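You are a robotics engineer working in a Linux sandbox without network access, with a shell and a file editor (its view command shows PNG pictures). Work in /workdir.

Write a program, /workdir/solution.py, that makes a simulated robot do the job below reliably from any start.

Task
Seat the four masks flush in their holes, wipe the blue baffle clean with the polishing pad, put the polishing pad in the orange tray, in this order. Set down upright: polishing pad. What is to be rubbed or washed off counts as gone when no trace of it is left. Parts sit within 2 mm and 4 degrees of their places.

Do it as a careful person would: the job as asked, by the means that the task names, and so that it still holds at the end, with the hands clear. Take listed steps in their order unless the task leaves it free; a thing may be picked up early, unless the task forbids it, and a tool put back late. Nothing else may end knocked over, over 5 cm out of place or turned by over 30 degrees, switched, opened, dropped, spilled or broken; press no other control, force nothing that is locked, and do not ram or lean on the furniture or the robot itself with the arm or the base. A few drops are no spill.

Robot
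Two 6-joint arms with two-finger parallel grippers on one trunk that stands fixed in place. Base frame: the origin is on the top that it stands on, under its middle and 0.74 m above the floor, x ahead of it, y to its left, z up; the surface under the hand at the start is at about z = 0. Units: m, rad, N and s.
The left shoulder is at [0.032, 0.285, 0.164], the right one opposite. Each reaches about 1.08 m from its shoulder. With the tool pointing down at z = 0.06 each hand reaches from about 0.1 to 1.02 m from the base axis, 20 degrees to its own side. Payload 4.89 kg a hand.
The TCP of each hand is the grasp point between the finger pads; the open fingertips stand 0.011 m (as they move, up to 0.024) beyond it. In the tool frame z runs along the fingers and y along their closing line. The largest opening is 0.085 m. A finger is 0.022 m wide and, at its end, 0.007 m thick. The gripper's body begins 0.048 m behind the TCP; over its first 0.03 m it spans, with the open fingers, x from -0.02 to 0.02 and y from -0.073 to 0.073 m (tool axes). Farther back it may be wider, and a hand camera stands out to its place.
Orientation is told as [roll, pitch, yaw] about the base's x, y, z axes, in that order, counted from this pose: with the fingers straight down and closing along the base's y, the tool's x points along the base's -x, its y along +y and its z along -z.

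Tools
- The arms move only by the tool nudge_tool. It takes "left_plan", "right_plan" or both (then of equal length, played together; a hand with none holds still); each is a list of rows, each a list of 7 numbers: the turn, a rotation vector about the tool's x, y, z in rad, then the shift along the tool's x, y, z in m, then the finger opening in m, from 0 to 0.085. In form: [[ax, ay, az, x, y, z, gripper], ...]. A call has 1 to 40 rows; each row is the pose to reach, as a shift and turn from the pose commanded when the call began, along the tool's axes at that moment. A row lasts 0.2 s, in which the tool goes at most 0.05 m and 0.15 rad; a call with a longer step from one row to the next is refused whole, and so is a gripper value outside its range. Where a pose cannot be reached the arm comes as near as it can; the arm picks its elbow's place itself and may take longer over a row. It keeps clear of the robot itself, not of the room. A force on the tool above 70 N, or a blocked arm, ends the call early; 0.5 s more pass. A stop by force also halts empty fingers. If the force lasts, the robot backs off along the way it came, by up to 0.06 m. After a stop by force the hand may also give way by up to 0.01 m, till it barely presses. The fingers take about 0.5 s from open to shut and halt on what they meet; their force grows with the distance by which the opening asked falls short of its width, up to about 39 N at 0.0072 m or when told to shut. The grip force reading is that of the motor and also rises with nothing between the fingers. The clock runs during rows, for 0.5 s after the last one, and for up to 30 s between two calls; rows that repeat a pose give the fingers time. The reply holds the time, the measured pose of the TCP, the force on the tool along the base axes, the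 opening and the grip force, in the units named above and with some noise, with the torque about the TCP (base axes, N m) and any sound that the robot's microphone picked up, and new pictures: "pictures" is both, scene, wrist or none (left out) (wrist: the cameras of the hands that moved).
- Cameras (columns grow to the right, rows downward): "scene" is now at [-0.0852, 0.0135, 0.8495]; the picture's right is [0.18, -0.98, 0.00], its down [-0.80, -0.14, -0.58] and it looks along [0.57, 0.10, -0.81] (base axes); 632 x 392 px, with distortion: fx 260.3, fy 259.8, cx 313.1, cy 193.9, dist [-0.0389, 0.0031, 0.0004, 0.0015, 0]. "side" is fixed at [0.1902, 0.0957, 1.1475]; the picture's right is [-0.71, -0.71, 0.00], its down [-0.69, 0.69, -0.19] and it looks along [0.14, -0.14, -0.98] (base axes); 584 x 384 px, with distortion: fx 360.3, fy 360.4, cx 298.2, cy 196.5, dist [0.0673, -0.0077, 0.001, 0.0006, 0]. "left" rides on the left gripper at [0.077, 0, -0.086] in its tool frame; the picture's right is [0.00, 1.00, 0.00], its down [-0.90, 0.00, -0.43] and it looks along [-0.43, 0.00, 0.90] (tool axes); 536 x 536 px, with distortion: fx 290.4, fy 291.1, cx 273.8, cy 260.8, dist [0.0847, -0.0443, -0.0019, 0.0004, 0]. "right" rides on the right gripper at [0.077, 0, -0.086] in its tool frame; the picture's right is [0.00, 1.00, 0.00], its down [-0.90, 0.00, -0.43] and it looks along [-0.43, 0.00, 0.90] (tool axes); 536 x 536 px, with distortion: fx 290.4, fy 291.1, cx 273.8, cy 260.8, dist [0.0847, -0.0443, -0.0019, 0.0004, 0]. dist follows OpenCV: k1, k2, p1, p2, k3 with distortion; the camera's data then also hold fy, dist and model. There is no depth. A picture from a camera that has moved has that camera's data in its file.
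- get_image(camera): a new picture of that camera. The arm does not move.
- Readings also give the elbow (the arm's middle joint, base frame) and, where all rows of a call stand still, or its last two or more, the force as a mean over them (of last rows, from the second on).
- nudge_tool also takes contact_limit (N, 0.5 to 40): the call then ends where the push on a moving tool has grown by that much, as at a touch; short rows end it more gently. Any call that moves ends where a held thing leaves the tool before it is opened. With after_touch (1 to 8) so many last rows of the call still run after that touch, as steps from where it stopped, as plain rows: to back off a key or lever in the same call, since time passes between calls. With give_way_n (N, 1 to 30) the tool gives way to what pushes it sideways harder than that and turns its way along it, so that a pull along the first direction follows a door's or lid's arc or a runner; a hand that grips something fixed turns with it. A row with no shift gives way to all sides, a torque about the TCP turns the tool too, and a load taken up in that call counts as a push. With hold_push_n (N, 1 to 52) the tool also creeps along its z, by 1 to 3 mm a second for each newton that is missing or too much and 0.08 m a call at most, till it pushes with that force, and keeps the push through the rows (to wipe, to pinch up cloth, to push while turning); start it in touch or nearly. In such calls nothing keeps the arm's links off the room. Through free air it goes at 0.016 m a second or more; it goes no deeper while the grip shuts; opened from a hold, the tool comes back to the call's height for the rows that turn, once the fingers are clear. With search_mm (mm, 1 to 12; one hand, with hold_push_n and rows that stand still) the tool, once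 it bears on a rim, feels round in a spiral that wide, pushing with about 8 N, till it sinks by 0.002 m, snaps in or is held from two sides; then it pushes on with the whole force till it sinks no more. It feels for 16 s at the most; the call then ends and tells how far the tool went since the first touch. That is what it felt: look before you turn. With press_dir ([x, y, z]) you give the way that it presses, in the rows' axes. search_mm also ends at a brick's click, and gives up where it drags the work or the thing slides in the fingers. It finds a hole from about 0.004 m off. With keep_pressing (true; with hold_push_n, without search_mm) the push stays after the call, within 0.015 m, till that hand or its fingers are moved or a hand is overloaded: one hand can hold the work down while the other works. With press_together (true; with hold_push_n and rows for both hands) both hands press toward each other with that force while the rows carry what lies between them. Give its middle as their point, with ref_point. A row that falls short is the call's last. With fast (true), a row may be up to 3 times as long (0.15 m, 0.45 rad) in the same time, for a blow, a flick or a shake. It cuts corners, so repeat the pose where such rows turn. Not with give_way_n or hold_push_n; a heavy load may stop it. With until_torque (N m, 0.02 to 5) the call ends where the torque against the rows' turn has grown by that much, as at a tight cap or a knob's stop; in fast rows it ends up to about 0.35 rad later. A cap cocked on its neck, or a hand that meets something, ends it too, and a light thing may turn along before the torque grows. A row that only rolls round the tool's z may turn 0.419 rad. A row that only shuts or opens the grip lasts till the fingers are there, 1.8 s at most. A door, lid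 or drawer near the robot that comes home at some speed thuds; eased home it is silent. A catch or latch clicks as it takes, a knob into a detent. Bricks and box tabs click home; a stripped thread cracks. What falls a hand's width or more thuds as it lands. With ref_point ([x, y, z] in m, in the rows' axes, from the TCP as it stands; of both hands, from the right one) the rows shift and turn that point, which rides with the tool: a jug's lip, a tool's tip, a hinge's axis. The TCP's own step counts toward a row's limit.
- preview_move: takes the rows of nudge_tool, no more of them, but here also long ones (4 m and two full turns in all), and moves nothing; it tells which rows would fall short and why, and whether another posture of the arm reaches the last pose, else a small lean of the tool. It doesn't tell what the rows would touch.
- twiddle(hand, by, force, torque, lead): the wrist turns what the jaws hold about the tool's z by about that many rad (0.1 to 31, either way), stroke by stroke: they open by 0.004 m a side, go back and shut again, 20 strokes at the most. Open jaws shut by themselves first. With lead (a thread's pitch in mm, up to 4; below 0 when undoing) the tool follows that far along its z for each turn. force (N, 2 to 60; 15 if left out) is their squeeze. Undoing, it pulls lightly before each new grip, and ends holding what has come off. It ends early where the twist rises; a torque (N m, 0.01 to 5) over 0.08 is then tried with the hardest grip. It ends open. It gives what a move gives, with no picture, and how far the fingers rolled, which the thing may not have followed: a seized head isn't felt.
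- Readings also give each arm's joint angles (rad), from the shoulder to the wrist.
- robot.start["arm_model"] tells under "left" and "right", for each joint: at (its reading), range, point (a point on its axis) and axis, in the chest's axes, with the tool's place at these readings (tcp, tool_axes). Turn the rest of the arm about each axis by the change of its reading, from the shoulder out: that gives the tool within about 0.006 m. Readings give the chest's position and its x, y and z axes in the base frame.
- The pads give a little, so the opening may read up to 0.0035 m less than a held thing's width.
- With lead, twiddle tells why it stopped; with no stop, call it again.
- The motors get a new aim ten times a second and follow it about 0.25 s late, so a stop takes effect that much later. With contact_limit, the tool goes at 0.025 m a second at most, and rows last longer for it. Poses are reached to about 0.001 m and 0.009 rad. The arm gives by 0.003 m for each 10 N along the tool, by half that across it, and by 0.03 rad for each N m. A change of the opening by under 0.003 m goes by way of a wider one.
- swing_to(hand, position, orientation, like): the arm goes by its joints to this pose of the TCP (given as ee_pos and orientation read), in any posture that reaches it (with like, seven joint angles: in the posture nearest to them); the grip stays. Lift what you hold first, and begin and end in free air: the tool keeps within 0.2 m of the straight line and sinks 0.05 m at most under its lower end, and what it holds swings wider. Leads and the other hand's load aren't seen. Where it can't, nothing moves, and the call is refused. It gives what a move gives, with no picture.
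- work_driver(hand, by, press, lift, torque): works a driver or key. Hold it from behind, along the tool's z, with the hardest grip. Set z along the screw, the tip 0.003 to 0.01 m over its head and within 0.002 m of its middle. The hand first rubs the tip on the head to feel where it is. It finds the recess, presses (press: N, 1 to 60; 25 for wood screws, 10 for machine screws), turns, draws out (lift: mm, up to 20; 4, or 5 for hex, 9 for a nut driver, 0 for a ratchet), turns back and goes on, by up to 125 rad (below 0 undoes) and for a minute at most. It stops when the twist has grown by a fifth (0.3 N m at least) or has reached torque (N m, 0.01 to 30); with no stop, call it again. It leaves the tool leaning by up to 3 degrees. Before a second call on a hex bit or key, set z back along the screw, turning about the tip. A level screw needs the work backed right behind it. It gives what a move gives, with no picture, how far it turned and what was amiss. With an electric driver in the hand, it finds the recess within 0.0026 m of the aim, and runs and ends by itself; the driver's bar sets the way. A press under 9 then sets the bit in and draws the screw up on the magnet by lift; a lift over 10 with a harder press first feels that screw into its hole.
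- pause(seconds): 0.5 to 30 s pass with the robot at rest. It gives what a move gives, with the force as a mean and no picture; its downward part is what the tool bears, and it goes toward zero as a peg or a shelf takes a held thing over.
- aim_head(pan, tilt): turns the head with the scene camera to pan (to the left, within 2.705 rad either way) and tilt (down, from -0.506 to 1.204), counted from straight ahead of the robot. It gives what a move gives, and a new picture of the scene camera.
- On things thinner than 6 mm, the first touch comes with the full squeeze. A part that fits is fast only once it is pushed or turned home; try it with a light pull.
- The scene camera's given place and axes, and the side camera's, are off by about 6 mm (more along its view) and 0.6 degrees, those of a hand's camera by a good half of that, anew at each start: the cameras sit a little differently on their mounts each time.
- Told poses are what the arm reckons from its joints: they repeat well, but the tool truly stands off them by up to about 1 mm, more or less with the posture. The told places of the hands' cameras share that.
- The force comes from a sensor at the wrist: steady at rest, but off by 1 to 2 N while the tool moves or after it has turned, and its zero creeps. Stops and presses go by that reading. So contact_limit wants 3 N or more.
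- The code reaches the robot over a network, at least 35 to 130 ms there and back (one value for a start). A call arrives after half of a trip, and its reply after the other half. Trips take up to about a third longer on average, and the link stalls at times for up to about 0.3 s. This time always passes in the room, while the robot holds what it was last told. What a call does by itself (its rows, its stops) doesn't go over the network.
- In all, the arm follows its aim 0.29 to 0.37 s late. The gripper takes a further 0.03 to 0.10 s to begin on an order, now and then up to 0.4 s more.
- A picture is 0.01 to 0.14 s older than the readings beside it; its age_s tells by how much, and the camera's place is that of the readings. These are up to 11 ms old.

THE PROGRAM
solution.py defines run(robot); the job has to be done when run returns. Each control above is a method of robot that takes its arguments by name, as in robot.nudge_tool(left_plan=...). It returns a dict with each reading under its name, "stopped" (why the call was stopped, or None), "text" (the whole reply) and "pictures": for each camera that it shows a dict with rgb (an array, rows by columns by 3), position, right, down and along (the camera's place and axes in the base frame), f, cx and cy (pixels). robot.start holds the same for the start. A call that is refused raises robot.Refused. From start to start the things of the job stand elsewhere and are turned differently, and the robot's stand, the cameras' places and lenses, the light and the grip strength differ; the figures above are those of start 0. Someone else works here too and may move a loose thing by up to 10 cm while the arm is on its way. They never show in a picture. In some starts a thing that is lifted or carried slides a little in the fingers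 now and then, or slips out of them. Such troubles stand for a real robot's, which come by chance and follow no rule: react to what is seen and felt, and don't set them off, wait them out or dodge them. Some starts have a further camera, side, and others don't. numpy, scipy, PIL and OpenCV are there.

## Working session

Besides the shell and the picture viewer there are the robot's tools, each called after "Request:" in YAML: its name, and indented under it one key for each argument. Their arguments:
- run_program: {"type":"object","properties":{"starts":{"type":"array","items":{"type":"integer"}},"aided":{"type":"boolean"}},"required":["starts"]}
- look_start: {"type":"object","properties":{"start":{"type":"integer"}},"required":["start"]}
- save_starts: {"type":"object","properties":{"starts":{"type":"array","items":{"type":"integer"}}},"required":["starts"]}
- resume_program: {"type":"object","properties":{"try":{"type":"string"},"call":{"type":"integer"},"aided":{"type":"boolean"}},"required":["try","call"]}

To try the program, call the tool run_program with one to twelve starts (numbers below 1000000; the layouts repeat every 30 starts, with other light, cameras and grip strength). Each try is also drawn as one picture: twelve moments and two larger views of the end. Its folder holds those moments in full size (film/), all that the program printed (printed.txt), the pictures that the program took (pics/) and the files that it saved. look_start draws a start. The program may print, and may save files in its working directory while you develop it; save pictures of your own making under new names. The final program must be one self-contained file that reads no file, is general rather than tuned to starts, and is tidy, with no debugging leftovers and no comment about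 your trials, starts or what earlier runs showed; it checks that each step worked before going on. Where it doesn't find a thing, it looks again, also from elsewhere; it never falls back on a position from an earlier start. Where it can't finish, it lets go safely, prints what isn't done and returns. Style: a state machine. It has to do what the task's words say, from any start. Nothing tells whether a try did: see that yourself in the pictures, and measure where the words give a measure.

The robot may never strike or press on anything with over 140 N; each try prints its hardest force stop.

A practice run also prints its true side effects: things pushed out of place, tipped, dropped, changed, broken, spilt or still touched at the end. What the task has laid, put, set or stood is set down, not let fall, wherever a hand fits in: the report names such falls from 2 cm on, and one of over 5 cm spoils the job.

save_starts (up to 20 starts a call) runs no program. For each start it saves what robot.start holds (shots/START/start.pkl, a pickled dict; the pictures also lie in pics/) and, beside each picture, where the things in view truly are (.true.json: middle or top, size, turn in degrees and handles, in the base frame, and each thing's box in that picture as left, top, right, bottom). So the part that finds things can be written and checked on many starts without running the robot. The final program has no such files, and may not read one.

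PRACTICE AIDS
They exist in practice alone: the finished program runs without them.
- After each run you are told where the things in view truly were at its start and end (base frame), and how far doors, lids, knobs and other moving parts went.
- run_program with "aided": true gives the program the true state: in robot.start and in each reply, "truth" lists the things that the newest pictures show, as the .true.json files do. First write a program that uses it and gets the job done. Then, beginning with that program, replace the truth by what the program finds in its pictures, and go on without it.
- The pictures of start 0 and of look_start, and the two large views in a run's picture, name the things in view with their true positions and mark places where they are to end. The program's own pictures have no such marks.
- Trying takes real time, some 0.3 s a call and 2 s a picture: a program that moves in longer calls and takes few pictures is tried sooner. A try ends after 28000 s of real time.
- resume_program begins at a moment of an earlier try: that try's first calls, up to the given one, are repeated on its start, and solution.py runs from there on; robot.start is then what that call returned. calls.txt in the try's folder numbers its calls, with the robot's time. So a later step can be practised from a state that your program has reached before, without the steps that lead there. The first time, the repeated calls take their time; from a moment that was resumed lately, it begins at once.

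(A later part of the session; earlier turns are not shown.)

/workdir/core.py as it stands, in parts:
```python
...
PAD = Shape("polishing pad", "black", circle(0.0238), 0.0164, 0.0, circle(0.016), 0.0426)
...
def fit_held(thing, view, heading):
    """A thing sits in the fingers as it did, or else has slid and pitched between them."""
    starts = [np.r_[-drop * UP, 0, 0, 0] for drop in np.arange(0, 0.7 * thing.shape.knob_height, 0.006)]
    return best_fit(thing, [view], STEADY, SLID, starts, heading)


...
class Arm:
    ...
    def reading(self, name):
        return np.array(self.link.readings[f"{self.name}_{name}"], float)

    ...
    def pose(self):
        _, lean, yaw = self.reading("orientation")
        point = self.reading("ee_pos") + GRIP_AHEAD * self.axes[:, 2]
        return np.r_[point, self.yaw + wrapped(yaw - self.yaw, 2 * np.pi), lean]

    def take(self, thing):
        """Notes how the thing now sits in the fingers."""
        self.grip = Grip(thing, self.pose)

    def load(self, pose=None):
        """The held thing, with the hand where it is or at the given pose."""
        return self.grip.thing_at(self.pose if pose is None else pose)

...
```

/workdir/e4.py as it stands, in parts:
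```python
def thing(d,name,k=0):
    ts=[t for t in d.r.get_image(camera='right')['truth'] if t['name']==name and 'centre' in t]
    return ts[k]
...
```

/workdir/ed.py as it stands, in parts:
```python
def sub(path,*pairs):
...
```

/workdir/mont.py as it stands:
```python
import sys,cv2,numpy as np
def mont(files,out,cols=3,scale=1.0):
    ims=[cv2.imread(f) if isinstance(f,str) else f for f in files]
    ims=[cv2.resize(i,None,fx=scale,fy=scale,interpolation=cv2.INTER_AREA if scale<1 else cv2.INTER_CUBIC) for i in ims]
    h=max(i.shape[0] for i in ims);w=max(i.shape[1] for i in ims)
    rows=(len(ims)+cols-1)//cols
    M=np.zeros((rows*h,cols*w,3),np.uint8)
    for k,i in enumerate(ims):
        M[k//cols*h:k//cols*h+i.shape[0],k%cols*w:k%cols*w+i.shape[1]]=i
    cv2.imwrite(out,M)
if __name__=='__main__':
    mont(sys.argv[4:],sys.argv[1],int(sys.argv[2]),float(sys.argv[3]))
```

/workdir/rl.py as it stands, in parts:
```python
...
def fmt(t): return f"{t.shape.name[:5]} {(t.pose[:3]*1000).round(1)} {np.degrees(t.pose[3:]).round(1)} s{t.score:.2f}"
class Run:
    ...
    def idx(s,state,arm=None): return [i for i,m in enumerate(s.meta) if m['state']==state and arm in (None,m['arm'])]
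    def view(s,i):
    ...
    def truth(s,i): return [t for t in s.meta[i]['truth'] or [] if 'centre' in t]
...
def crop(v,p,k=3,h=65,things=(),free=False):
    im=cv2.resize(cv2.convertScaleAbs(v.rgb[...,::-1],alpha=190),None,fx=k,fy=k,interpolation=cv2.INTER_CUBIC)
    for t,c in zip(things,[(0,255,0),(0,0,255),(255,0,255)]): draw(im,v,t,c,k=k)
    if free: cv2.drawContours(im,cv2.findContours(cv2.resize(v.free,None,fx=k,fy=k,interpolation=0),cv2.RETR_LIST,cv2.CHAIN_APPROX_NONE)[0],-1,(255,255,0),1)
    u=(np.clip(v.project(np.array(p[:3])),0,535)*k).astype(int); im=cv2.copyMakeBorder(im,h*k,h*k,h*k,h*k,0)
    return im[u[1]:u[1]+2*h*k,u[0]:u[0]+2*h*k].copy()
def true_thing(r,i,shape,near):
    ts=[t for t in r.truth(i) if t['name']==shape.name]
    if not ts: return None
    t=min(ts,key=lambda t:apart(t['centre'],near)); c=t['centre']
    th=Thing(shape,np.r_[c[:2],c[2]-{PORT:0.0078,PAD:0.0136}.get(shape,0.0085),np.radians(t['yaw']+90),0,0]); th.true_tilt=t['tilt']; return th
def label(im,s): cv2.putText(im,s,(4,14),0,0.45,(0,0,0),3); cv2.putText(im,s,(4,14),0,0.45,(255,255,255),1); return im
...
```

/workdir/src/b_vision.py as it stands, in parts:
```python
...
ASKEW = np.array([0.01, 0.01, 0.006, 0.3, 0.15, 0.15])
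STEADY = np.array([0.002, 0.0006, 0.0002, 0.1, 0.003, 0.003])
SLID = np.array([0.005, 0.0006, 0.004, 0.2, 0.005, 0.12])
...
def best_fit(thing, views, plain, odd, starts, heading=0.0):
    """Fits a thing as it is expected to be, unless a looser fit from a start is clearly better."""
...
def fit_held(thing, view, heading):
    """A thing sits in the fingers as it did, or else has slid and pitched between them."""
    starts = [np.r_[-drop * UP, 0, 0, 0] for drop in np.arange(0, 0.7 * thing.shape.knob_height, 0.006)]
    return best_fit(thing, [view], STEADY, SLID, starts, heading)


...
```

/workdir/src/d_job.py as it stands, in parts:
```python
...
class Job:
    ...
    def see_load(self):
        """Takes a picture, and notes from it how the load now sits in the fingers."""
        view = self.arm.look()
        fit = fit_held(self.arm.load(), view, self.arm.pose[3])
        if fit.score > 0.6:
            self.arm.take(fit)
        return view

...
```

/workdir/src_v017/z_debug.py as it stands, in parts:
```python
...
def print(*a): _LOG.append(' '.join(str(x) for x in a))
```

```bash
cd /workdir && sed -n 401,760p src/d_job.py; cat src/x_tray.py src/z_debug.py; cat rl.py mk.sh ed.py odd.py
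```

```text
        if thing.fallen:
            return State.GRIP
        near = [new for new in self.note(arm.look())
                if new.shape is thing.shape and apart(new.pose, thing.pose) < 0.008
                and abs(wrapped(new.pose[3] - thing.pose[3], thing.shape.period)) < 0.15]
        if not near:
            print(f"the {thing.shape.name} is not where it was seen; looking again")
            self.note(self.look_at(thing.pose, 0.36))
            return State.LOCATE
        self.target = near[0]
        turn = wrapped(self.target.pose[3] - thing.pose[3], thing.shape.period)
        self.grasp = self.grasp_pose(self.target, grasp[3] + turn * thing.shape.has_bar, grasp[4])
        return State.GRIP

    def clasp(self, thing, grasp):
        """Goes the last of the way and shuts the fingers, which centre the knob and square it up."""
        arm = self.arm
        arm.move(grasp, step=0.005, contact_limit=8.0)
        if np.linalg.norm((arm.pose - grasp)[:3]) > 0.005:
            raise Trouble(f"the fingers did not get round the {thing.shape.name}")
        arm.set_fingers(0.0)
        sizes = np.ptp(thing.shape.knob, axis=0)
        if not sizes.min() - 0.004 < arm.reading("width") < sizes.max() + 0.004:
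            raise Trouble(f"the fingers did not shut on the {thing.shape.name}")
        pose, across = thing.pose.copy(), arm.axes[:2, 1]
        pose[:2] -= across * (across @ (pose - np.r_[arm.pose, 0])[:2])
        pose[4:] = across * (across @ pose[4:])
        if thing.shape.has_bar:
            pose[3] -= wrapped(pose[3] - arm.pose[3], np.pi / 2)
        arm.take(Thing(thing.shape, pose))

    def grip(self):
        arm, thing, grasp = self.arm, self.target, self.grasp
        self.bad_grasps.append(grasp)
        arm.opening = self.approach_opening(thing, grasp[3])
        arm.move(drawn_back(grasp, 0.045 if thing.shape is PAD else 0.035), step=0.008, rest=1)
        self.clasp(thing, grasp)
        self.bad_grasps.pop()
        self.handled.add(thing.shape)
        self.forget(thing)
        self.stowed = self.stowed and thing.shape is not PAD
        arm.move(shifted(drawn_back(arm.pose, 0.002), 0.012 * UP), step=0.005, rest=2)
        return State.STAND_UP if thing.fallen else State.CHECK_GRIP

    def check_grip(self):
        """Sees that the thing has come up with the fingers."""
        arm = self.arm
        view, guess = arm.look(), arm.load()
        fit = fit_held(guess, view, arm.pose[3])
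        off = fit.pose - guess.pose
        firm = fit.score > 0.6 and off[2] > -0.0045 and np.hypot(*off[4:]) < 0.12 + self.target.tilt
        if not firm and self.visits[State.PUT_BACK, self.hole] < 3:
            print(f"the {self.shape.name} has slid in the fingers")
            return State.PUT_BACK
        if self.shape is PAD:
            return State.STOW if self.wiped else State.WIPE
        arm.take(fit)
        view.hide(fit.rim(32, 0.004)[0])
        self.note(view)
        return State.CARRY

    # ---- states: seating a mask

    def over_hole(self, height):
        """The hand pose with the mask's underside that high over the baffle."""
        hole, grip = self.arm.holes[self.hole], self.arm.grip
        spot = shifted(hole.pose, (height + hole.shape.thickness) * UP)
        amiss = spot[3] - self.arm.load(grip.level_at(spot, self.place_yaw)).pose[3]
        return grip.level_at(spot, self.place_yaw + wrapped(amiss, hole.shape.period))

    def carry(self):
        """Takes the mask low over the baffle's plain strip to its hole."""
        arm = self.arm
        for cost, place in self.place_options(arm.load(), arm.pose):
            self.place_yaw = place[3]
            goal = self.over_hole(0.012)
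            strip = shifted(goal, [*turned([-0.085, 0.0], self.bench.baffle[2]), 0.0])
            for goals in ([strip, goal], [goal])[apart(arm.pose, goal) < 0.085:]:
                if cost < np.inf and all(self.strain(b) < np.inf and self.bench.route(arm, a, b, True)
                                         for a, b in zip([arm.pose, *goals], goals)):
                    self.travel(*goals)
                    return State.ALIGN
        raise Trouble(f"the {self.shape.name} cannot be brought to its hole in this grip")

    def align(self):
        """Centres the mask just over its hole, by what the camera sees of it."""
        arm = self.arm
        for tolerance in (0.0006, 0.0006, 0.0006, 0.0008, 0.001, 0.0015, 0.002):
            fit = fit_held(arm.load(), arm.look(), arm.pose[3])
            if fit.score < 0.55:
                raise Trouble(f"the {self.shape.name} is not clearly seen in the fingers")
            arm.take(fit)
            goal = self.over_hole(0.003)
            off = goal - arm.pose
            if np.hypot(*off[:2]) < tolerance and abs(off[2]) < 0.002 and np.abs(off[3:]).max() < 0.02:
                return State.SEAT
            if self.strain(goal) == np.inf:
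                raise Trouble(f"the {self.shape.name} has turned too far in the fingers")
            if arm.move(goal, step=0.005, rest=2, contact_limit=2 * TOUCH):
                raise Trouble(f"the {self.shape.name} met something over its hole")
        raise Trouble(f"the {self.shape.name} does not come to stand over its hole")

    def seat(self):
        """Lowers the mask until it bears, pushes it home and lets go."""
        arm = self.arm
        top = arm.holes[self.hole].pose[2]
        over, home = self.over_hole(0.002), self.over_hole(-0.009)
        arm.follow([over, *stepped([over, home], 0.001)], contact_limit=TOUCH)
        if arm.load().pose[2] - top > 0.0027:
            print(f"the {self.shape.name} bears on the rim; feeling for the hole")
            arm.press([arm.pose] * 3, SEAT_PUSH, search_mm=3)
        else:
            arm.press([arm.pose] * 6, SEAT_PUSH)
        proud = arm.load().pose[2] - top
        if proud > 0.0027 and self.visits[State.SEAT, self.hole] % 3:
            arm.move(shifted(arm.pose, 0.018 * UP), step=0.004, rest=2)
            return State.ALIGN
        self.let_go()
        return State.CHECK_SEAT

    def let_go(self):
        """Opens the fingers and draws the hand clear."""
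        arm = self.arm
        arm.set_fingers(min(float(arm.reading("width")) + 0.016, WIDE_OPEN))
        arm.move(shifted(drawn_back(arm.pose, 0.035), 0.02 * UP), step=0.012)
        arm.opening = WIDE_OPEN

    def seated_mask(self, number, views):
        """The mask in that hole if it sits flush and true there, else None."""
        hole = self.arm.holes[number]
        mask = fit_seated(hole, views)
        off = mask.pose - hole.pose
        flush = (mask.score > 0.65
                 and all(has_knob(view, mask) and not is_open(view, hole) for view in views)
                 and abs(off[2]) < 0.0028 and mask.rim(32)[0][:, 2].max() < hole.pose[2] + 0.0045
                 and np.hypot(*off[:2]) < 0.003 and abs(wrapped(off[3], mask.shape.period)) < 0.06)
        return mask if flush else None

    def views_of_hole(self, number):
        yaw = -0.3 * self.arm.side * (self.visits[State.SURVEY, self.hole] % 3)
        return [self.look_at(self.arm.holes[number].pose, 0.18, yaw, lean) for lean in (0.4, -0.1)]

    def check_seat(self):
        mask = self.seated_mask(self.hole, self.views_of_hole(self.hole))
        if mask is None:
            print(f"the {self.shape.name} does not sit flush")
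            return State.SURVEY
        self.filled[self.hole] = mask
        return State.CHOOSE

    # ---- states: wiping

    def strokes(self):
        """Overlapping lanes along the baffle that cover the dirt and keep off the knobs."""
        grid = self.baffle_grid()
        limit = BAFFLE_SIZE / 2 - 0.018
        labels, count = ndimage.label(ndimage.binary_dilation(self.dirt, iterations=15))
        strokes = []
        for label in range(1, count + 1):
            spots = grid.local[self.dirt & (labels == label)]
            low, high = spots.min(axis=0), spots.max(axis=0)
            inset = np.array([min(0.01, (high - low)[0] / 2 - 0.004), -0.02])
            low, high = np.clip([low + inset, high - inset], -limit, limit)
            lanes = np.linspace(low[0], high[0], int(np.ceil((high - low)[0] / 0.014)) + 1)
            ends = [low[1], high[1]][::int(-self.arm.side)]
            corners = [np.array([x, y, 0, 0, 0]) for x in lanes for y in (*ends, ends[0])]
            corners.append(np.array([lanes.mean(), ends[1], 0, 0, 0]))
            points = turned(stepped([corners[0], *corners], 0.012)[:, :2], self.bench.baffle[2])
            points += self.bench.baffle[:2]
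            free = cdist(points, [hole.pose[:2] for hole in self.holes]).min(axis=1) > 0.047
            strokes += [points[part] for part in ndimage.find_objects(ndimage.label(free)[0])]
        return strokes

    def set_down(self, floor):
        """Lowers the load on a floor of about that height until it bears."""
        arm = self.arm
        drop = arm.load().pose[2] - self.shape.thickness - floor + 0.016
        if not arm.move(shifted(arm.pose, -drop * UP), step=0.002, contact_limit=TOUCH):
            raise Trouble(f"the {self.shape.name} met nothing to stand on")

    def pad_over(self, spot):
        """The hand pose with the pad just clear of what stands at the spot."""
        disc = np.array([[*spot[:2], 0.0, PAD.radius]])
        height = 0.013 + PAD.thickness - self.bench.headroom(disc, self.bench.blocks(), 0.006)
        poses = [self.arm.grip.level_at(np.r_[spot[:2], height], -self.arm.side * yaw)
                 for yaw in (0.0, 0.4, 0.8, 1.2, 1.57, -0.4)]
        return min(poses, key=lambda pose: self.strain(pose) + 0.1 * abs(pose[3]))

    def bring_pad(self, spot):
        """Carries the pad to the spot; it crosses the baffle's end squarely, away from the knobs."""
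        way = self.bench.on_baffle(spot) - self.bench.on_baffle(self.arm.pose)
        gate = [self.pad_over(self.baffle_point(STRIP, self.arm.side * (BAFFLE_SIZE[1] / 2 + out)))
                for out in ((0.055, -0.03)[::way] if way else ())]
        self.travel(*(pose for pose in gate if self.strain(pose) < np.inf), self.pad_over(spot))

    def wipe(self):
        """Rubs over the dirt; a pad that has slid, or has not worked, is first gripped afresh."""
        arm = self.arm
        top = arm.holes[0].pose[2]
        for stroke in self.strokes():
            self.bring_pad(stroke[0])
            self.set_down(top)
            pad = Thing(PAD, np.r_[stroke[0], top + PAD.thickness, 0, 0, 0])
            if self.wipes or abs(arm.load().pose[2] - pad.pose[2]) > 0.005:
                arm.set_fingers(self.approach_opening(pad, 0.0))
                self.clasp(pad, self.grasp_pose(pad, *arm.pose[3:]))
            arm.press([arm.pose] * 4, WIPE_PUSH)
            offset = arm.pose[:2] - stroke[0]
            for part in np.array_split(stroke, len(stroke) // 25 + 1):
                arm.press([np.r_[point + offset, arm.pose[2:]] for point in part], WIPE_PUSH)
            arm.move(shifted(arm.pose, 0.015 * UP), step=0.006)
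        self.wipes += 1
        return State.CHECK_WIPE

    def look_past_pad(self):
        view, pad = self.see_load(), self.arm.load()
        view.hide(placed(np.vstack([at_height(circle(0.035), z) for z in (-0.02, 0.01)]), pad.pose))
        view.hide(placed(np.vstack([at_height(circle(0.022), z) for z in (0.0, 0.05)]), pad.pose))
        return view

    def check_wipe(self):
        """Glides back along the wiped lacquer and looks at it, the pad still in hand."""
        grid = self.baffle_grid()
        limit = BAFFLE_SIZE / 2 - 0.03
        low, high = grid.local[self.dirt].min(axis=0), grid.local[self.dirt].max(axis=0)
        stops = np.linspace(low[1] - 0.04, high[1] + 0.04, 3 + int((high - low)[1] / 0.055))
        views = []
        for y in stops[::int(self.arm.side)]:
            self.bring_pad(self.baffle_point(*np.clip([high[0] + 0.012, y], -limit, limit)))
            views.append(self.look_past_pad())
        self.dirt = find_dirt(views, grid, self.arm.holes)[0]
        self.clean = not self.dirt.any()
        return State.STOW if self.wiped else State.WIPE

    # ---- states: putting the pad away

    def stow(self):
        """Carries the pad over the tray, sees that the tray is under it, and stands it there."""
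        arm, tray = self.arm, self.known(TRAY)
        self.bring_pad(tray.pose)
        view, grid = self.look_past_pad(), Grid(tray.pose, 0.18, TRAY.thickness, 0.0015)
        seen = match(grid, *view.flatten(view.likeness("orange"), grid), TRAY, least_seen=0.2)[0]
        self.forget(tray)
        if seen.score < 0.55:
            raise Trouble("the orange tray is not where it was seen")
        self.bench.loose.append(seen)
        if apart(seen.pose, tray.pose) > 0.01:
            return State.STOW
        self.set_down(TRAY_FLOOR)
        arm.press([arm.pose] * 4, WIPE_PUSH)
        self.let_go()
        return State.CHECK_STOW

    def check_stow(self):
        views = [self.look_at(self.known(TRAY).pose, 0.25, 0.0, lean) for lean in (-0.15, GAZE)]
        self.note(views[-1])
        pad, tray = self.known(PAD), self.known(TRAY)
        if pad:
            pad = refine(pad, views, ASKEW)
            inside = np.abs(turned(pad.pose[:2] - tray.pose[:2], -tray.pose[3])).max() < 0.025
            self.stowed = inside and pad.tilt < 0.15 and pad.pose[2] < TRAY_FLOOR + PAD.thickness + 0.006
        if not self.stowed:
            print("the pad does not stand in the tray")
        return State.CHOOSE

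    def check_all(self):
        """With the hands empty: the masks are still in place, and no dirt is left anywhere."""
        middle = np.r_[self.bench.baffle[:2], BAFFLE_TOP]
        views = [self.look_at(middle + [ahead, aside * self.arm.side, 0], 0.29)
                 for ahead, aside in ((-0.03, -0.07), (0.03, 0.0), (-0.03, 0.07))]
        self.dirt = find_dirt(views, self.baffle_grid(), self.arm.holes)[0]
        self.clean = not self.dirt.any()
        for number in list(self.filled):
            seeing = [view for view in views if view.sees(self.holes[number].pose[None, :3] + 0.024 * UP)[0]]
            if not (seeing and self.seated_mask(number, seeing)
                    or self.seated_mask(number, self.views_of_hole(number))):
                print(f"the {MASKS[number].name} has come out of its seat")
                del self.filled[number]
        if not self.wiped or len(self.filled) < len(MASKS):
            return State.SURVEY
        self.travel(self.arm.home)
        return State.DONE

    # ---- states: after trouble

    def recover(self):
        """Gets an empty hand clear, and looks for what it has lost."""
        arm = self.arm
        last = arm.load() if arm.grip else None
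        self.link.readings = self.link.robot.pause(seconds=0.8)
        if last and arm.reading("width") > EMPTY:
            return State.PUT_BACK
        arm.grip = None
        if arm.pose[2] < 0.15:
            self.let_go()
        arm.opening = WIDE_OPEN
        if last:
            self.note(self.look_at(np.r_[last.pose[:2], 0.0], 0.33))
        return State.SURVEY if all(arm.holes for arm in self.arms) else State.CHOOSE

    def put_back(self):
        """Stands the load where it was taken from, so that it can be gripped afresh."""
        arm = self.arm
        carried = apart(arm.pose, self.grasp) > 0.01
        if carried:
            arm.move(shifted(arm.pose, 0.015 * UP), step=0.005)
            self.travel(shifted(self.grasp, 0.03 * UP))
        arm.move(shifted(self.grasp, -0.012 * UP), step=0.002, contact_limit=TOUCH)
        self.let_go()
        self.bench.loose.append(self.target)
        return State.SURVEY if carried else State.LOCATE

    def stand_up(self):
        """Stands a fallen thing on the baffle, or lays it there so that the next grip can."""
        spot = self.spare_spot(self.shape)
        self.travel(self.arm.grip.level_at(spot, self.place_yaw))
        self.set_down(BAFFLE_TOP)
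        self.let_go()
        self.note(self.look_at(spot, 0.28))
        return State.LOCATE

    def survey(self):
        """Sees where the baffle now stands, and what lies on it or in the hole to be filled."""
        arm = self.arm
        distance = 0.33 + 0.02 * (self.visits[State.SURVEY, self.hole] % 3)
        view = self.look_at(self.baffle_point(0.0, 0.0), distance)
        shift, score = find_shift(view, arm.holes, self.bench.baffle)
        if score < 0.5:
            raise Trouble("the baffle's holes are not clearly seen")
        if max(apart(placed(hole.pose[:3], shift), hole.pose) for hole in arm.holes) > 0.0012:
            print("the baffle has shifted")
            for thing in itertools.chain(self.filled.values(), *(each.holes for each in self.arms)):
                thing.pose[:2] = placed(thing.pose[:3], shift)[:2]
                thing.pose[3] += shift[3]
            middle = placed(self.baffle_point(0.0, 0.0), shift)
            self.bench.baffle = np.r_[middle[:2], self.bench.baffle[2] + shift[3]]
        self.note(view)
        if self.hole is None or is_open(view, arm.holes[self.hole]):
            return State.CHOOSE
        mask = self.known(self.shape)
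        return State.CHOOSE if mask and self.bench.on_baffle(mask.pose, 0.06) else State.CHECK_SEAT

    def give_up(self):
        """Stands what is held on whatever is under it, and takes the hand away."""
        arm = self.arm
        if arm.grip:
            arm.grip = None
            arm.move(shifted(arm.pose, -arm.pose[2] * UP), step=0.003, contact_limit=TOUCH)
        self.let_go()
        self.travel(arm.home)
        return State.DONE


def run(robot):
    Job(robot).run()


# ======== practice: the pad let slide near the tray on purpose
_follow = Arm.follow
def _bad_follow(arm, path, **options):
    job = _J['job']
    if 'rng' not in _J:
        _J['rng'] = np.random.default_rng(int(abs(job.link.robot.start['left_ee_pos'][0]) * 1e4)); _J['at'] = _J['rng'].uniform(0.05, 0.14)
    path = list(path)
    if arm.grip and 'contact_limit' in options and _J['state'] == 'stow' and apart(path[-1], job.known(TRAY).pose) < _J['at']:
        path = list(stepped([arm.pose, *path], 0.006))
        k = next(k for k, p in enumerate(path) if apart(p, job.known(TRAY).pose) < _J['at']); _J['at'] = -1
        _follow(arm, path[:k + 1], **options)
        print('DROP', _fmt(arm.load()))
        arm.opening = float(arm.reading('width')) + 0.004
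        arm.link.nudge(**{arm.name + '_plan': arm.rows([path[k]] * 4)})
        arm.opening = 0.0
        _follow(arm, [path[k]] * 3)
        path = path[k:]
    return _follow(arm, path, **options)
Arm.follow = _bad_follow


# ======== practice harness
import pickle as _pk, time as _tm, traceback as _tb
np.set_printoptions(precision=4, suppress=True, linewidth=220)
_META = []; _J = {}
def _truth(shape, pose):
    ts = [t for t in _J.get('truth') or [] if t['name'] == shape.name and 'centre' in t]
    if not ts: return ''
    t = min(ts, key=lambda t: apart(t['centre'], pose))
    return f" TRUE {t['centre']} yaw {t['yaw']+90} tilt {t['tilt']}"
def _fmt(t):
    p = t.pose
    return f"{t.shape.name[:5]} {(p[:3]*1000).round(1)} {np.degrees(p[3:]).round(1)} s{t.score:.2f}"
def _wrap(cls, name, after=None, before=None):
    f = getattr(cls, name) if isinstance(cls, type) else cls[name]
    def g(*a, **k):
        if before: before(*a, **k)
        r = f(*a, **k)
        if after: after(r, *a, **k)
        return r
    if isinstance(cls, type): setattr(cls, name, g)
    else: cls[name] = g
def _st(name):
    def b(job):
        _J['state'] = name
        print(f"[{job.link.readings['t']:.0f}s cpu{_tm.process_time()-_J['t0']:.0f} c{_J['n']} v{len(_META)}] {name.upper()} {job.arm.name}")
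    return b
for _s in State:
    if _s is not State.DONE: _wrap(Job, _s.name.lower(), before=_st(_s.name.lower()))
def _look(view, arm):
    job = _J['job']
    _META.append(dict(call=_J['n'], arm=arm.name, state=_J['state'], mount=arm.camera.mount.copy(), white=arm.camera.white.copy(),
        readings={k: v for k, v in arm.link.readings.items() if k not in ('pictures', 'text', 'truth')}, truth=_J.get('truth'),
        grip=(arm.grip.shape.name, arm.grip.offset, arm.grip.turn) if arm.grip else None, holes=[h.pose for h in arm.holes or job.holes or []], baffle=job.bench.baffle, filled=list(job.filled), hole=job.hole))
_wrap(Arm, 'look', _look)
_wrap(Job, 'note', lambda r, *a: print('   note', ' | '.join(_fmt(t) for t in r)))
_wrap(Job, 'approach', lambda r, j: r is State.GRIP and print('   grasp', j.grasp[:3], np.degrees(j.grasp[3:]).round(), 'room', np.round(j.bench.room(j.arm, j.grasp), 3), _truth(j.shape, j.grasp)))
def _held(r, thing, *a):
    print('   held', _fmt(r), 'd', ((r.pose - thing.pose)[:3] * 1000).round(1), np.degrees((r.pose - thing.pose)[3:]).round(1), _truth(r.shape, r.pose))
_wrap(globals(), 'fit_held', _held)
def _seated(r, thing, views):
    print('   CHECK', _fmt(r), 'd', ((r.pose - thing.pose)[:3] * 1000).round(1), 'hi %.1f' % (1000 * np.abs(r.rim(32)[0][:, 2] - thing.pose[2]).max()), _truth(r.shape, r.pose))
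_wrap(globals(), 'fit_seated', _seated)
_wrap(globals(), 'refine', lambda r, t, v, *a, **k: len(v) > 1 and _seated(r, t, v))
_wrap(globals(), 'calibrate', lambda r, v, h: print('   mount', (v[0].camera.mount * 1000).round(1), ' | '.join(_fmt(t) for t in r[0]), 'score %.2f' % r[1]))
_wrap(globals(), 'find_shift', lambda r, v, h, b: print('   shift', [((placed(x.pose[:3], r[0]) - x.pose[:3])[:2] * 1000).round(1).tolist() for x in h], 's%.2f' % r[1]))
_wrap(globals(), 'is_open', lambda r, v, h: print('   open', r))
_wrap(Job, 'stow', lambda r, j: print('   tray', _fmt(j.known(TRAY))))
_wrap(globals(), 'find_dirt', lambda r, v, g, h: print('   dirt', r[0].sum(), 'judged', r[1].sum(), *((g.xy[r[0]].min(0), g.xy[r[0]].max(0)) if r[0].any() else ())))
def _nudge(r, link, **k):
    opts = {a: b for a, b in k.items() if not a.endswith('plan') and a != 'press_dir'}
    arm = _J['job'].arm
    extra = [l for l in link.readings['text'].split('\n') if 'sound' in l or 'heard' in l or 'short' in l or 'search' in l]
    if opts or r or extra:
        print('   nudge', opts, 'F', arm.reading('force'), 'w', arm.reading('width'), _fmt(arm.load()) if arm.grip else arm.pose, (r or '')[:60 if 'as much as was asked' in (r or '') else 300], extra or '')
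_wrap(Link, 'nudge', _nudge)
class _Spy:
    def __init__(s, r): s._r = r
    def __getattr__(s, n):
        f = getattr(s._r, n)
        if n in ('start', 'Refused'): return f
        def g(**k):
            _J['n'] += 1
            r = f(**k)
            if n == 'get_image': _J['truth'] = r.get('truth')
            if n == 'preview_move' and 'fall short' in r['text']: print('   preview', r['text'][:150])
            return r
        return g
def run(robot):
    _J.update(t0=_tm.process_time(), n=0)
    _J['job'] = Job(_Spy(robot))
    try: _J['job'].run()
    except Exception: print(_tb.format_exc()); raise
    finally:
        _pk.dump(_META, open('meta.pkl', 'wb'))
        open('log.txt', 'w').write('\n'.join(_LOG) + '\n')
        _print(_LOG[-1][-300:])
_LOG = []; _print = print
def print(*a): _LOG.append(' '.join(str(x) for x in a))
from core import *
import pickle,json,glob,os,time,sys
from mont import mont
np.set_printoptions(precision=4,suppress=True,linewidth=220)
SH={s.name:s for s in (WOOFER,TWEETER,PORT,PAD,TRAY)}
class R:
    start=pickle.load(open('/workdir/shots/0/start.pkl','rb'))
    def get_image(s,camera): return {'pictures':{camera:s.cur}}
def fmt(t): return f"{t.shape.name[:5]} {(t.pose[:3]*1000).round(1)} {np.degrees(t.pose[3:]).round(1)} s{t.score:.2f}"
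class Run:
    def __init__(s,d):
        if not os.path.isdir(d): d=glob.glob('/workdir/runs/'+d)[0]
        s.d=d; s.meta=pickle.load(open(d+'/meta.pkl','rb')); s.job=Job(R())
        s.files=[f for f in sorted(glob.glob(d+'/pics/*.png'),key=lambda f:int(os.path.basename(f).split('_')[0])) if not os.path.basename(f).startswith('000')]
        s.files=s.files[-len(s.meta):]
    def idx(s,state,arm=None): return [i for i,m in enumerate(s.meta) if m['state']==state and arm in (None,m['arm'])]
    def view(s,i):
        m=s.meta[i]; job=s.job; p=json.load(open(s.files[i][:-3]+'json')); p['rgb']=cv2.imread(s.files[i])[...,::-1]
        arm=job.arm=[a for a in job.arms if a.name==m['arm']][0]
        arm.camera.mount=m['mount'].copy(); arm.camera.white=m['white']; job.link.readings=m['readings']; job.link.robot.cur=p
        arm.yaw=m['readings'][arm.name+'_orientation'][2]
        arm.grip=None
        if m['grip']: g=arm.grip=Grip.__new__(Grip); g.shape=SH[m['grip'][0]]; g.offset,g.turn=m['grip'][1:]
        arm.holes=job.holes=[Thing(sh,h) for sh,h in zip(MASKS,m['holes'])] or None
        job.bench.baffle=m['baffle']; job.hole=m['hole']; job.filled={k:job.holes[k] for k in m['filled']}
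        v=arm.look(); v.raw=p['rgb']; return v
    def truth(s,i): return [t for t in s.meta[i]['truth'] or [] if 'centre' in t]
def img(v): return np.ascontiguousarray(cv2.convertScaleAbs(v.rgb[...,::-1],alpha=200))
def draw(im,v,t,col=(0,255,0),k=1):
    for kind,p,n,w in (contours(t.shape,t.pose,v.origin) if t.shape.knob is not None else [(0,sampled(t.shape.outline,60)[0],0,0)]):
        for q in v.project(placed(p,t.pose)):
            if np.abs(q).max()<2000: cv2.circle(im,(int(round((q[0]+.5)*k-.5)),int(round((q[1]+.5)*k-.5))),0 if k<2 else 1,col,-1)
    return im
def crop(v,p,k=3,h=65,things=(),free=False):
    im=cv2.resize(cv2.convertScaleAbs(v.rgb[...,::-1],alpha=190),None,fx=k,fy=k,interpolation=cv2.INTER_CUBIC)
    for t,c in zip(things,[(0,255,0),(0,0,255),(255,0,255)]): draw(im,v,t,c,k=k)
    if free: cv2.drawContours(im,cv2.findContours(cv2.resize(v.free,None,fx=k,fy=k,interpolation=0),cv2.RETR_LIST,cv2.CHAIN_APPROX_NONE)[0],-1,(255,255,0),1)
    u=(np.clip(v.project(np.array(p[:3])),0,535)*k).astype(int); im=cv2.copyMakeBorder(im,h*k,h*k,h*k,h*k,0)
    return im[u[1]:u[1]+2*h*k,u[0]:u[0]+2*h*k].copy()
def true_thing(r,i,shape,near):
    ts=[t for t in r.truth(i) if t['name']==shape.name]
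    if not ts: return None
    t=min(ts,key=lambda t:apart(t['centre'],near)); c=t['centre']
    th=Thing(shape,np.r_[c[:2],c[2]-{PORT:0.0078,PAD:0.0136}.get(shape,0.0085),np.radians(t['yaw']+90),0,0]); th.true_tilt=t['tilt']; return th
def label(im,s): cv2.putText(im,s,(4,14),0,0.45,(0,0,0),3); cv2.putText(im,s,(4,14),0,0.45,(255,255,255),1); return im
def crop_edges(v,t,k=4,h=60,reach=2.5,at=None):
    im=cv2.resize(cv2.convertScaleAbs(v.rgb[...,::-1],alpha=190),None,fx=k,fy=k,interpolation=cv2.INTER_CUBIC); draw(im,v,t,k=k)
    for kind,p,n,w in contours(t.shape,t.pose,v.origin):
        seen,f,wh,ac=v.edges(kind,placed(p,t.pose),n@thing_axes(t.pose).T,reach)
        for q in wh[f]: cv2.circle(im,(int(round((q[0]+.5)*k-.5)),int(round((q[1]+.5)*k-.5))),1,(0,0,255),-1)
    u=(np.clip(v.project(t.pose[:3]),0,535)*k).astype(int); im=cv2.copyMakeBorder(im,h*k,h*k,h*k,h*k,0)
    return im[u[1]:u[1]+2*h*k,u[0]:u[0]+2*h*k].copy()
FLAT=np.array([.01,.01,.0003,.3,.002,.002])
#!/bin/bash
cd /workdir
cat src/a_parts.py src/b_vision.py src/c_arm.py src/d_job.py > core.py
if [ "$1" = final ]; then cp core.py solution.py; else cat core.py src/z_debug.py $1 > solution.py; fi
python3 -c "import solution"
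def sub(path,*pairs):
    s=open(path).read()
    for a,b in zip(pairs[::2],pairs[1::2]):
        if isinstance(a,tuple):
            i=s.index(a[0]); j=s.index(a[1],i+1) if a[1] else len(s); s=s[:i]+b+s[j:]
        else:
            assert s.count(a)==1,(s.count(a),a); s=s.replace(a,b)
    open(path,'w').write(s)
import sys,re,glob
import numpy as np
def nums(s): return np.array([float(x) for x in s.split()])
for pat in sys.argv[1:]:
  for f in sorted(glob.glob(f'runs/{pat}*/log.txt') if '_start' not in pat else glob.glob(f'runs/{pat}/log.txt'),key=lambda f:int(re.search(r'start(\d+)',f)[1])):
    print('==',f.split('/')[1]); st=''
    for l in open(f):
        l=l.rstrip(); odd=False
        if l.startswith('['): st=re.sub(r' cpu\d+','',l); continue
        if not l.startswith('   '): odd=not l.startswith('Done')
        elif l.startswith('   nudge'): odd=bool(re.search(r'short|sound|heard|limit at|gave up|left the|slid',l)); l=re.sub(r' F \[.*?\]','',l)
        elif l.startswith('   preview'): odd=True
        elif l.startswith('   held'):
            m=re.search(r's(\d\.\d+) d \[(.*?)\] \[(.*?)\]',l); odd=float(m[1])<0.7 or np.abs(nums(m[2])).max()>2.5 or np.abs(nums(m[3])[1:]).max()>3
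        elif l.startswith('   CHECK'):
            m=re.search(r'\] \[(.*?)\] s(\d\.\d+) d \[(.*?)\]',l); d=nums(m[3]); t=np.hypot(*nums(m[1])[1:])
            odd=(float(m[2])<0.6 or t>6) if 'polis' in l else (float(m[2])<0.72 or np.hypot(*d[:2])>1.8 or float(re.search(r'hi (\S+)',l)[1])>2.5)
        elif l.startswith('   dirt'): odd=('CHECK' in st and not l.startswith('   dirt 0'))
        else: odd=l.startswith('    ') 
        if odd: print(st,re.sub(r' +',' ',l).replace('; the commanded pose is now the measured one','')[:250])
```

```bash
cd /workdir && cat > t18.py <<'E'
from rl import *
r=Run('018_start44'); ims=[]
for i in r.idx('stow')[:8]:
    v=r.view(i); a=r.job.arm; L=a.load()
    f=fit_held(L,v,a.pose[3])
    print(i,fmt(L),fmt(f),a.reading('width'),a.reading('force'),[ (t['name'][:6],t['centre'],t['tilt']) for t in r.truth(i) if t['name'] in('orange tray','polishing pad')])
    ims.append(label(cv2.resize(crop(v,L.pose,k=2,h=130,things=[f]),(390,390)),str(i)))
cv2.imwrite('v/a.png',np.vstack([np.hstack(ims[:4]),np.hstack(ims[4:8])]))
E
python3 t18.py; grep -n -A12 "STOW" runs/018_start44/log.txt | cut -c1-230 | head -50
```

```text
50 polis [ 300.7 -288.2   51.2] [-1.1 -0.   0.4] s1.00 polis [ 301.  -288.2   51.3] [-1.1 -0.   0.4] s0.85 0.0307 [ 0.7 -1.1 -0.6] [('polish', [0.301, -0.288, 0.065], 1), ('orange', [0.365, -0.37, 0.009], 0)]
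51 polis [ 319.8 -310.3   51.7] [-0.7 -0.   0. ] s1.00 polis [ 320.8 -310.6   32.7] [ 0.2  0.  -5.2] s0.39 0.0318 [-0.4  0.4  2.5] [('polish', [0.32, -0.314, 0.045], 10), ('orange', [0.379, -0.385, 0.009], 0)]
52 polis [ 336.4 -334.5   51.7] [-1.3 -0.   0. ] s1.00 polis [ 335.3 -334.7   32.7] [-0.9 -0.  -2.1] s0.40 0.0318 [-0.6  0.4  2.7] [('polish', [0.336, -0.338, 0.045], 10), ('orange', [0.398, -0.405, 0.009], 0)]
53 polis [ 363.7 -368.6   52.2] [-1. -0. -0.] s1.00 polis [ 363.6 -368.8   33.4] [ 0.2 -0.  -3.9] s0.39 0.0318 [-0.5 -0.3 -0.5] [('polish', [0.364, -0.373, 0.046], 10), ('orange', [0.425, -0.435, 0.009], 0)]
54 polis [ 373.  -379.6   52.8] [-1. -0. -0.] s1.00 polis [ 373.1 -379.9   33.9] [ 0.1  0.  -3.7] s0.38 0.0318 [0.2 1.5 1.1] [('polish', [0.373, -0.384, 0.046], 10), ('orange', [0.433, -0.442, 0.009], 0)]
55 polis [ 392.1 -400.7   53.6] [-1. -0. -0.] s1.00 polis [ 392.6 -400.6   33.2] [-1.1 -0.  -3. ] s0.37 0.0318 [-0.6  0.   2.3] [('polish', [0.392, -0.404, 0.047], 10), ('orange', [0.451, -0.455, 0.009], 0)]
62 polis [ 419.9 -370.9   51.2] [-8.8  0.  -0. ] s1.00 polis [ 420.1 -370.7   51.2] [-8.8  0.   0. ] s0.62 0.0318 [-0.6 -1.2  0. ] [('polish', [0.42, -0.371, 0.065], 0), ('orange', [0.451, -0.457, 0.009], 0)]
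63 polis [ 430.2 -397.    50.9] [-10.5   0.    0.1] s1.00 polis [ 429.7 -397.1   52.3] [-10.7  -0.1   0.3] s0.55 0.0318 [ 0.1  1.  -0.7] [('polish', [0.43, -0.397, 0.065], 0), ('orange', [0.451, -0.457, 0.009], 0)]
142:[365s cpu34 c154 v50] STOW right
143-   nudge {'contact_limit': 5.013771014265418} F [ 0.7 -1.1 -0.6] w 0.0307 polis [ 300.7 -288.2   51.2] [-1.1 -0.   0.4] s1.00  
144-   held polis [ 301.  -288.2   51.3] [-1.1 -0.   0.4] s0.85 d [ 0.3 -0.   0. ] [ 0. -0.  0.]  TRUE [0.301, -0.288, 0.065] yaw 15.0 tilt 1
145-   nudge {'contact_limit': 5.013771014265418} F [ 0.2  0.8 -0.8] w 0.0307 polis [ 308.1 -295.8   51.9] [-1.1 -0.  -0. ] s1.00  
146-DROP polis [ 308.1 -295.8   51.9] [-1.1 -0.  -0. ] s1.00
147-   nudge {'contact_limit': 5.013771014265418} F [-0.4  0.4  2.5] w 0.0318 polis [ 319.8 -310.3   51.7] [-0.7 -0.   0. ] s1.00  
148-   held polis [ 320.8 -310.6   32.7] [ 0.2  0.  -5.2] s0.39 d [  1.   -0.3 -18.9] [ 0.9  0.  -5.3]  TRUE [0.32, -0.314, 0.045] yaw 15.0 tilt 10
149-   nudge {'contact_limit': 5.013771014265418} F [-0.6  0.4  2.7] w 0.0318 polis [ 336.4 -334.5   51.7] [-1.3 -0.   0. ] s1.00  
150-   held polis [ 335.3 -334.7   32.7] [-0.9 -0.  -2.1] s0.40 d [ -1.1  -0.2 -18.9] [ 0.3  0.  -2.1]  TRUE [0.336, -0.338, 0.045] yaw 14.0 tilt 10
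151-   nudge {'contact_limit': 5.013771014265418} F [-0.5 -0.3 -0.5] w 0.0318 polis [ 363.7 -368.6   52.2] [-1. -0. -0.] s1.00  
152-   held polis [ 363.6 -368.8   33.4] [ 0.2 -0.  -3.9] s0.39 d [ -0.1  -0.2 -18.8] [ 1.1  0.  -3.9]  TRUE [0.364, -0.373, 0.046] yaw 15.0 tilt 10
153-   tray orang [ 420.1 -433.1   18. ] [9. 0. 0.] s0.71
154:[388s cpu34 c165 v54] STOW right
155-   nudge {'contact_limit': 5.000591985338617} F [0.2 1.5 1.1] w 0.0318 polis [ 373.  -379.6   52.8] [-1. -0. -0.] s1.00  
156-   held polis [ 373.1 -379.9   33.9] [ 0.1  0.  -3.7] s0.38 d [  0.1  -0.3 -18.9] [ 1.1  0.  -3.7]  TRUE [0.373, -0.384, 0.046] yaw 15.0 tilt 10
157-   nudge {'contact_limit': 5.000591985338617} F [-0.6  0.   2.3] w 0.0318 polis [ 392.1 -400.7   53.6] [-1. -0. -0.] s1.00  
158-   held polis [ 392.6 -400.6   33.2] [-1.1 -0.  -3. ] s0.37 d [  0.6   0.1 -20.4] [-0.1  0.  -3. ]  TRUE [0.392, -0.404, 0.047] yaw 15.0 tilt 10
159-   nudge {'contact_limit': 5.000591985338617} F [ 0.6 -0.2  2.9] w 0.0318 polis [ 394.5 -402.9   53.9] [-1.  -0.  -0.3] s1.00 stopped in row 1 (right hand): the force on the tool changed 
160-stow: the polishing pad met something on its way
161-[394s cpu35 c170 v56] RECOVER right
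162-[396s cpu35 c171 v56] PUT_BACK right
163-   nudge {'contact_limit': 5.0135} F [ 0.   0.2 -0.1] w 0.0318 polis [ 392.3 -388.2   65.4] [-1.  -0.  -0.3] s1.00  
164-   held polis [ 388.7 -388.4   51.6] [-0.5 -0.  -5.6] s0.38 d [ -3.7  -0.2 -13.8] [ 0.5  0.  -5.4]  TRUE [0.392, -0.392, 0.059] yaw 15.0 tilt 9
165-   nudge {'contact_limit': 5.0135} F [-0.4 -0.3 -0.3] w 0.0318 polis [ 390.4 -359.9   60.8] [-1.  -0.  -0.1] s1.00  
166-   held polis [ 388.7 -360.    46.5] [-1.  -0.  -7.5] s0.38 d [ -1.7  -0.1 -14.3] [ 0.   0.  -7.4]  TRUE [0.39, -0.364, 0.054] yaw 15.0 tilt 10
--
182:[431s cpu36 c192 v62] STOW right
183-   nudge {'contact_limit': 5.366689932873216} F [-0.6 -1.2  0. ] w 0.0318 polis [ 419.9 -370.9   51.2] [-8.8  0.  -0. ] s1.00  
184-   held polis [ 420.1 -370.7   51.2] [-8.8  0.   0. ] s0.62 d [0.2 0.2 0.1] [0. 0. 0.]  TRUE [0.42, -0.371, 0.065] yaw 5.0 tilt 0
185-   nudge {'contact_limit': 5.366689932873216} F [ 0.1  1.  -0.7] w 0.0318 polis [ 430.2 -397.    50.9] [-10.5   0.    0.1] s1.00  
186-   held polis [ 429.7 -397.1   52.3] [-10.7  -0.1   0.3] s0.55 d [-0.5 -0.1  1.4] [-0.2 -0.1  0.2]  TRUE [0.43, -0.397, 0.065] yaw 4.0 tilt 0
187-   nudge {'contact_limit': 5.366689932873216} F [ 0.6 -0.6 -0.1] w 0.0318 polis [ 439.8 -425.8   51.8] [-12.8   0.    0.1] s1.00  
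188-   held polis [ 440.3 -426.    51.9] [-12.8   0.    0.1] s0.50 d [ 0.5 -0.2  0. ] [-0.  0.  0.]  TRUE [0.44, -0.426, 0.066] yaw 1.0 tilt 0
189-   nudge {'contact_limit': 5.366689932873216} F [-0.3  0.7 -1.4] w 0.0318 polis [ 449.4 -452.5   53.3] [-15.2   0.    0.1] s1.00  
190-   held polis [ 449.2 -452.6   53.3] [-15.2  -0.    0.1] s0.49 d [-0.2 -0.1 -0. ] [ 0. -0. -0.]  TRUE [0.449, -0.453, 0.067] yaw -1.0 tilt 0
191-   nudge {'contact_limit': 5.0} F [-0.2 -0.4  1.5] w 0.0318 polis [ 450.4 -452.8   20.2] [-15.1   0.    0. ] s1.00 stopped in row 20 (right hand): the force on the tool change 
192-   nudge {'hold_push_n': 8.0} F [-1.2  0.4  6.7] w 0.0318 polis [ 450.6 -452.9   20.1] [-15.1   0.    0. ] s1.00  
193-   tray orang [ 449.7 -457.2   18. ] [9. 0. 0.] s0.89
194:[455s cpu37 c204 v66] CHECK_STOW right
195-   note polis [ 450.2 -453.    16.6] [-0.  0. -0.] s1.46 | orang [ 450.6 -457.3   18. ] [9. 0. 0.] s0.77
196-   CHECK polis [ 450.3 -453.    19. ] [ 0.6 -1.2  0.8] s0.86 d [0.1 0.  2.4] hi 3.0  TRUE [0.45, -0.453, 0.034] yaw -1.0 tilt 0
197-[459s cpu38 c208 v68] CHOOSE right
198-[459s cpu38 c208 v68] CHECK_ALL right
199-   dirt 0 judged 41882
200-   CHECK woofe [330.1 -48.5  23.3] [0.7 0.1 0.1] s0.96 d [ 0.1 -0.6  0.1] hi 0.3  TRUE [0.33, -0.048, 0.031] yaw 13.0 tilt 0
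201-   open False
202-   open False
203-   open False
204-   CHECK woofe [330.  161.9  23.6] [0.2 0.3 0. ] s0.97 d [ 0.2 -0.1  0.4] hi 0.7  TRUE [0.33, 0.162, 0.031] yaw -11.0 tilt 0
205-   open False
```

View /workdir/v/a.png

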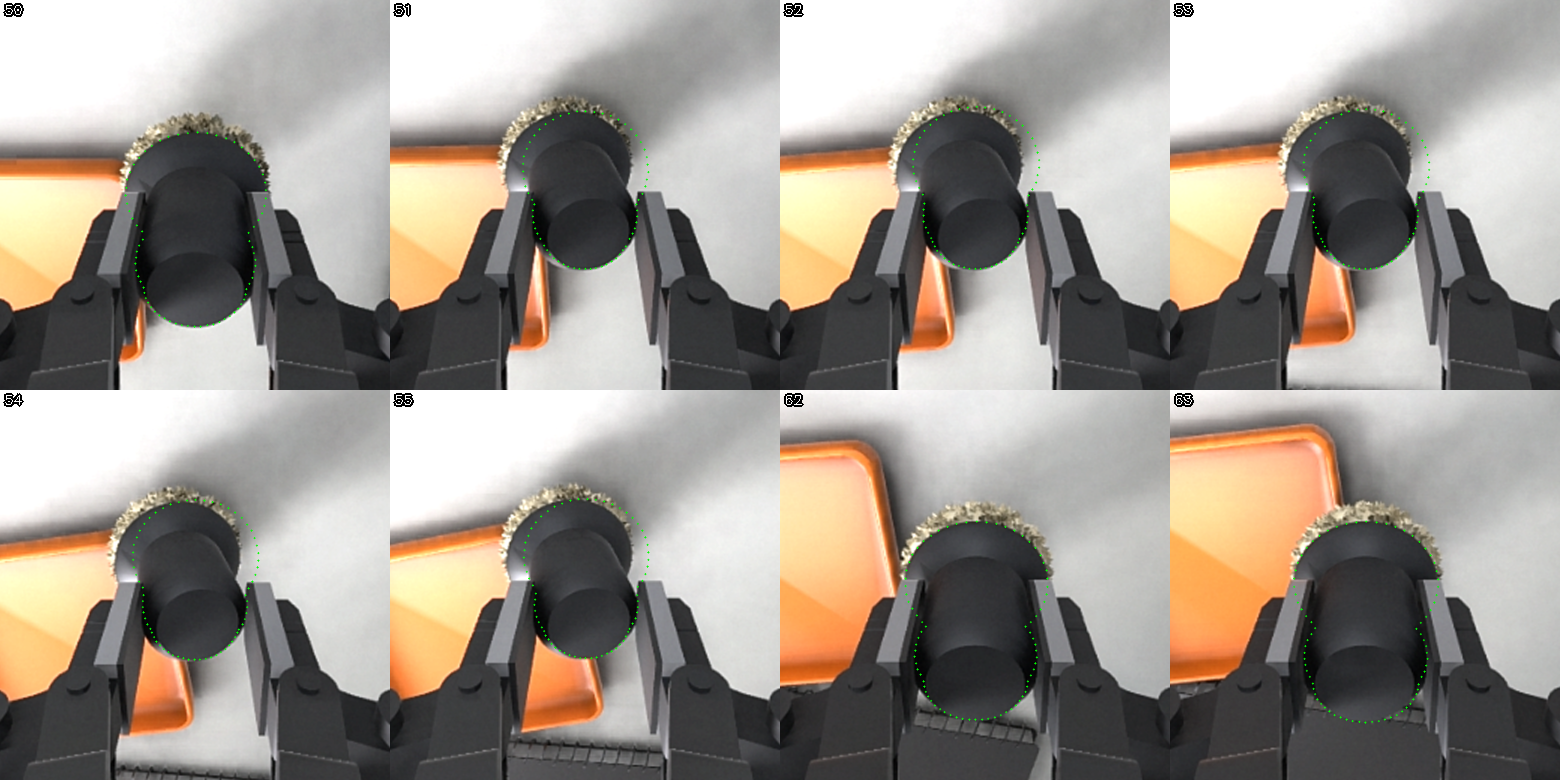

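```bash
cd /workdir && python3 - <<'E'
from ed import sub
sub('src/b_vision.py','''    return best_fit(thing, [view], STEADY, SLID, starts, heading)
''','''    return best_fit(thing, [view], STEADY, ASKEW if thing.shape is PAD else SLID, starts, heading)
''','''or else has slid and pitched between them."""''','''or else has slid and tipped between them."""''')
sub('src/d_job.py','''        if fit.score > 0.6:
            self.arm.take(fit)
        return view''','''        if fit.score > 0.35:
            self.arm.take(fit)
        return view''')
E
./mk.sh src/x_tray.py; cat > t19.py <<'E'
from rl import *
import re
for d in sorted(glob.glob('runs/018_start*')):
    r=Run(d)
    for i in r.idx('stow')+r.idx('check_wipe'):
        v=r.view(i); a=r.job.arm
        if not a.grip: continue
        L=a.load(); f=fit_held(L,v,a.pose[3]); T=true_thing(r,i,PAD,L.pose)
        if T is None: print('no truth'); continue
        e=(f.pose-T.pose)[:3]*1000
        if f.score<0.6 or abs(e[2])>2.5 or abs((f.pose-L.pose)[2])>0.003: print(d[5:],i,r.meta[i]['state'],fmt(f),'err',e.round(1),'d',((f.pose-L.pose)[2]*1000).round(1),T.true_tilt)
E
python3 t19.py
```

```text
018_start38 56 stow polis [ 346.1 -336.8   34.2] [-43.9   0.5   0.4] s0.86 err [ 0.1  0.2 -0.2] d -17.8 1
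018_start44 51 stow polis [ 321.1 -316.6   31.9] [-5.9 -9.6 -3.9] s0.82 err [ 1.1 -2.6  0.5] d -19.8 10
018_start44 52 stow polis [ 337.4 -340.6   32. ] [-4.7 -9.5 -3.6] s0.83 err [ 1.4 -2.6  0.6] d -19.7 10
018_start44 53 stow polis [ 365.  -375.1   31.6] [ -7.5 -10.1  -3. ] s0.84 err [ 1.  -2.1 -0.8] d -20.5 10
018_start44 54 stow polis [ 374.2 -386.2   33.2] [ -7.4 -10.2  -3.5] s0.85 err [ 1.2 -2.2  0.8] d -19.6 10
018_start44 55 stow polis [ 392.8 -406.5   33.5] [-9.7 -9.3 -2.9] s0.88 err [ 0.8 -2.5  0.1] d -20.1 10
018_start44 63 stow polis [ 430.  -397.1   52. ] [-10.5   0.5  -0.8] s0.55 err [ 0.  -0.1  0.6] d 1.1 0
018_start44 64 stow polis [ 440.3 -426.    51.9] [-12.8   0.    0.1] s0.50 err [ 0.3 -0.  -0.5] d 0.0 0
018_start44 65 stow polis [ 449.2 -452.6   53.3] [-15.2  -0.    0.1] s0.49 err [ 0.2  0.4 -0.1] d -0.0 0
018_start46 61 stow polis [ 319.6 -315.2   32.5] [-0.2 -9.9 -3.7] s0.80 err [ 1.6 -2.2  1.1] d -19.7 11
018_start46 62 stow polis [ 337.  -338.1   32.3] [  0.1 -10.   -3.9] s0.81 err [ 2.  -2.1  0.9] d -19.7 11
018_start46 63 stow polis [ 362.5 -372.3   32. ] [-5.6 -9.9 -3.2] s0.81 err [ 1.5 -2.3  0.6] d -20.3 11
018_start46 64 stow polis [ 373.4 -380.9   31.9] [-5.1 -9.4 -2.8] s0.85 err [ 1.4 -1.9 -0.5] d -20.9 10
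018_start46 65 stow polis [ 395.4 -398.3   32.5] [ 0.5 -9.3 -3.2] s0.83 err [ 1.4 -2.3  0.1] d -20.4 10
018_start46 66 stow polis [ 415.3 -414.7   32.2] [-2.9 -8.7 -1.4] s0.84 err [ 1.3 -1.7 -0.2] d -20.8 9
018_start46 67 stow polis [ 440.8 -437.4   35. ] [-0.3 -2.   0. ] s0.84 err [ 0.8 -0.4  0.6] d -17.4 2
018_start46 70 stow polis [ 459.2 -487.5   54.1] [-0.2 -0.1  0. ] s0.55 err [ 1.2 -0.5 -0.3] d -0.0 3
018_start47 61 stow polis [ 336.6 -334.    33.5] [-45.    0.2   0.2] s0.85 err [ 0.6 -0.  -0.9] d -18.4 0
```

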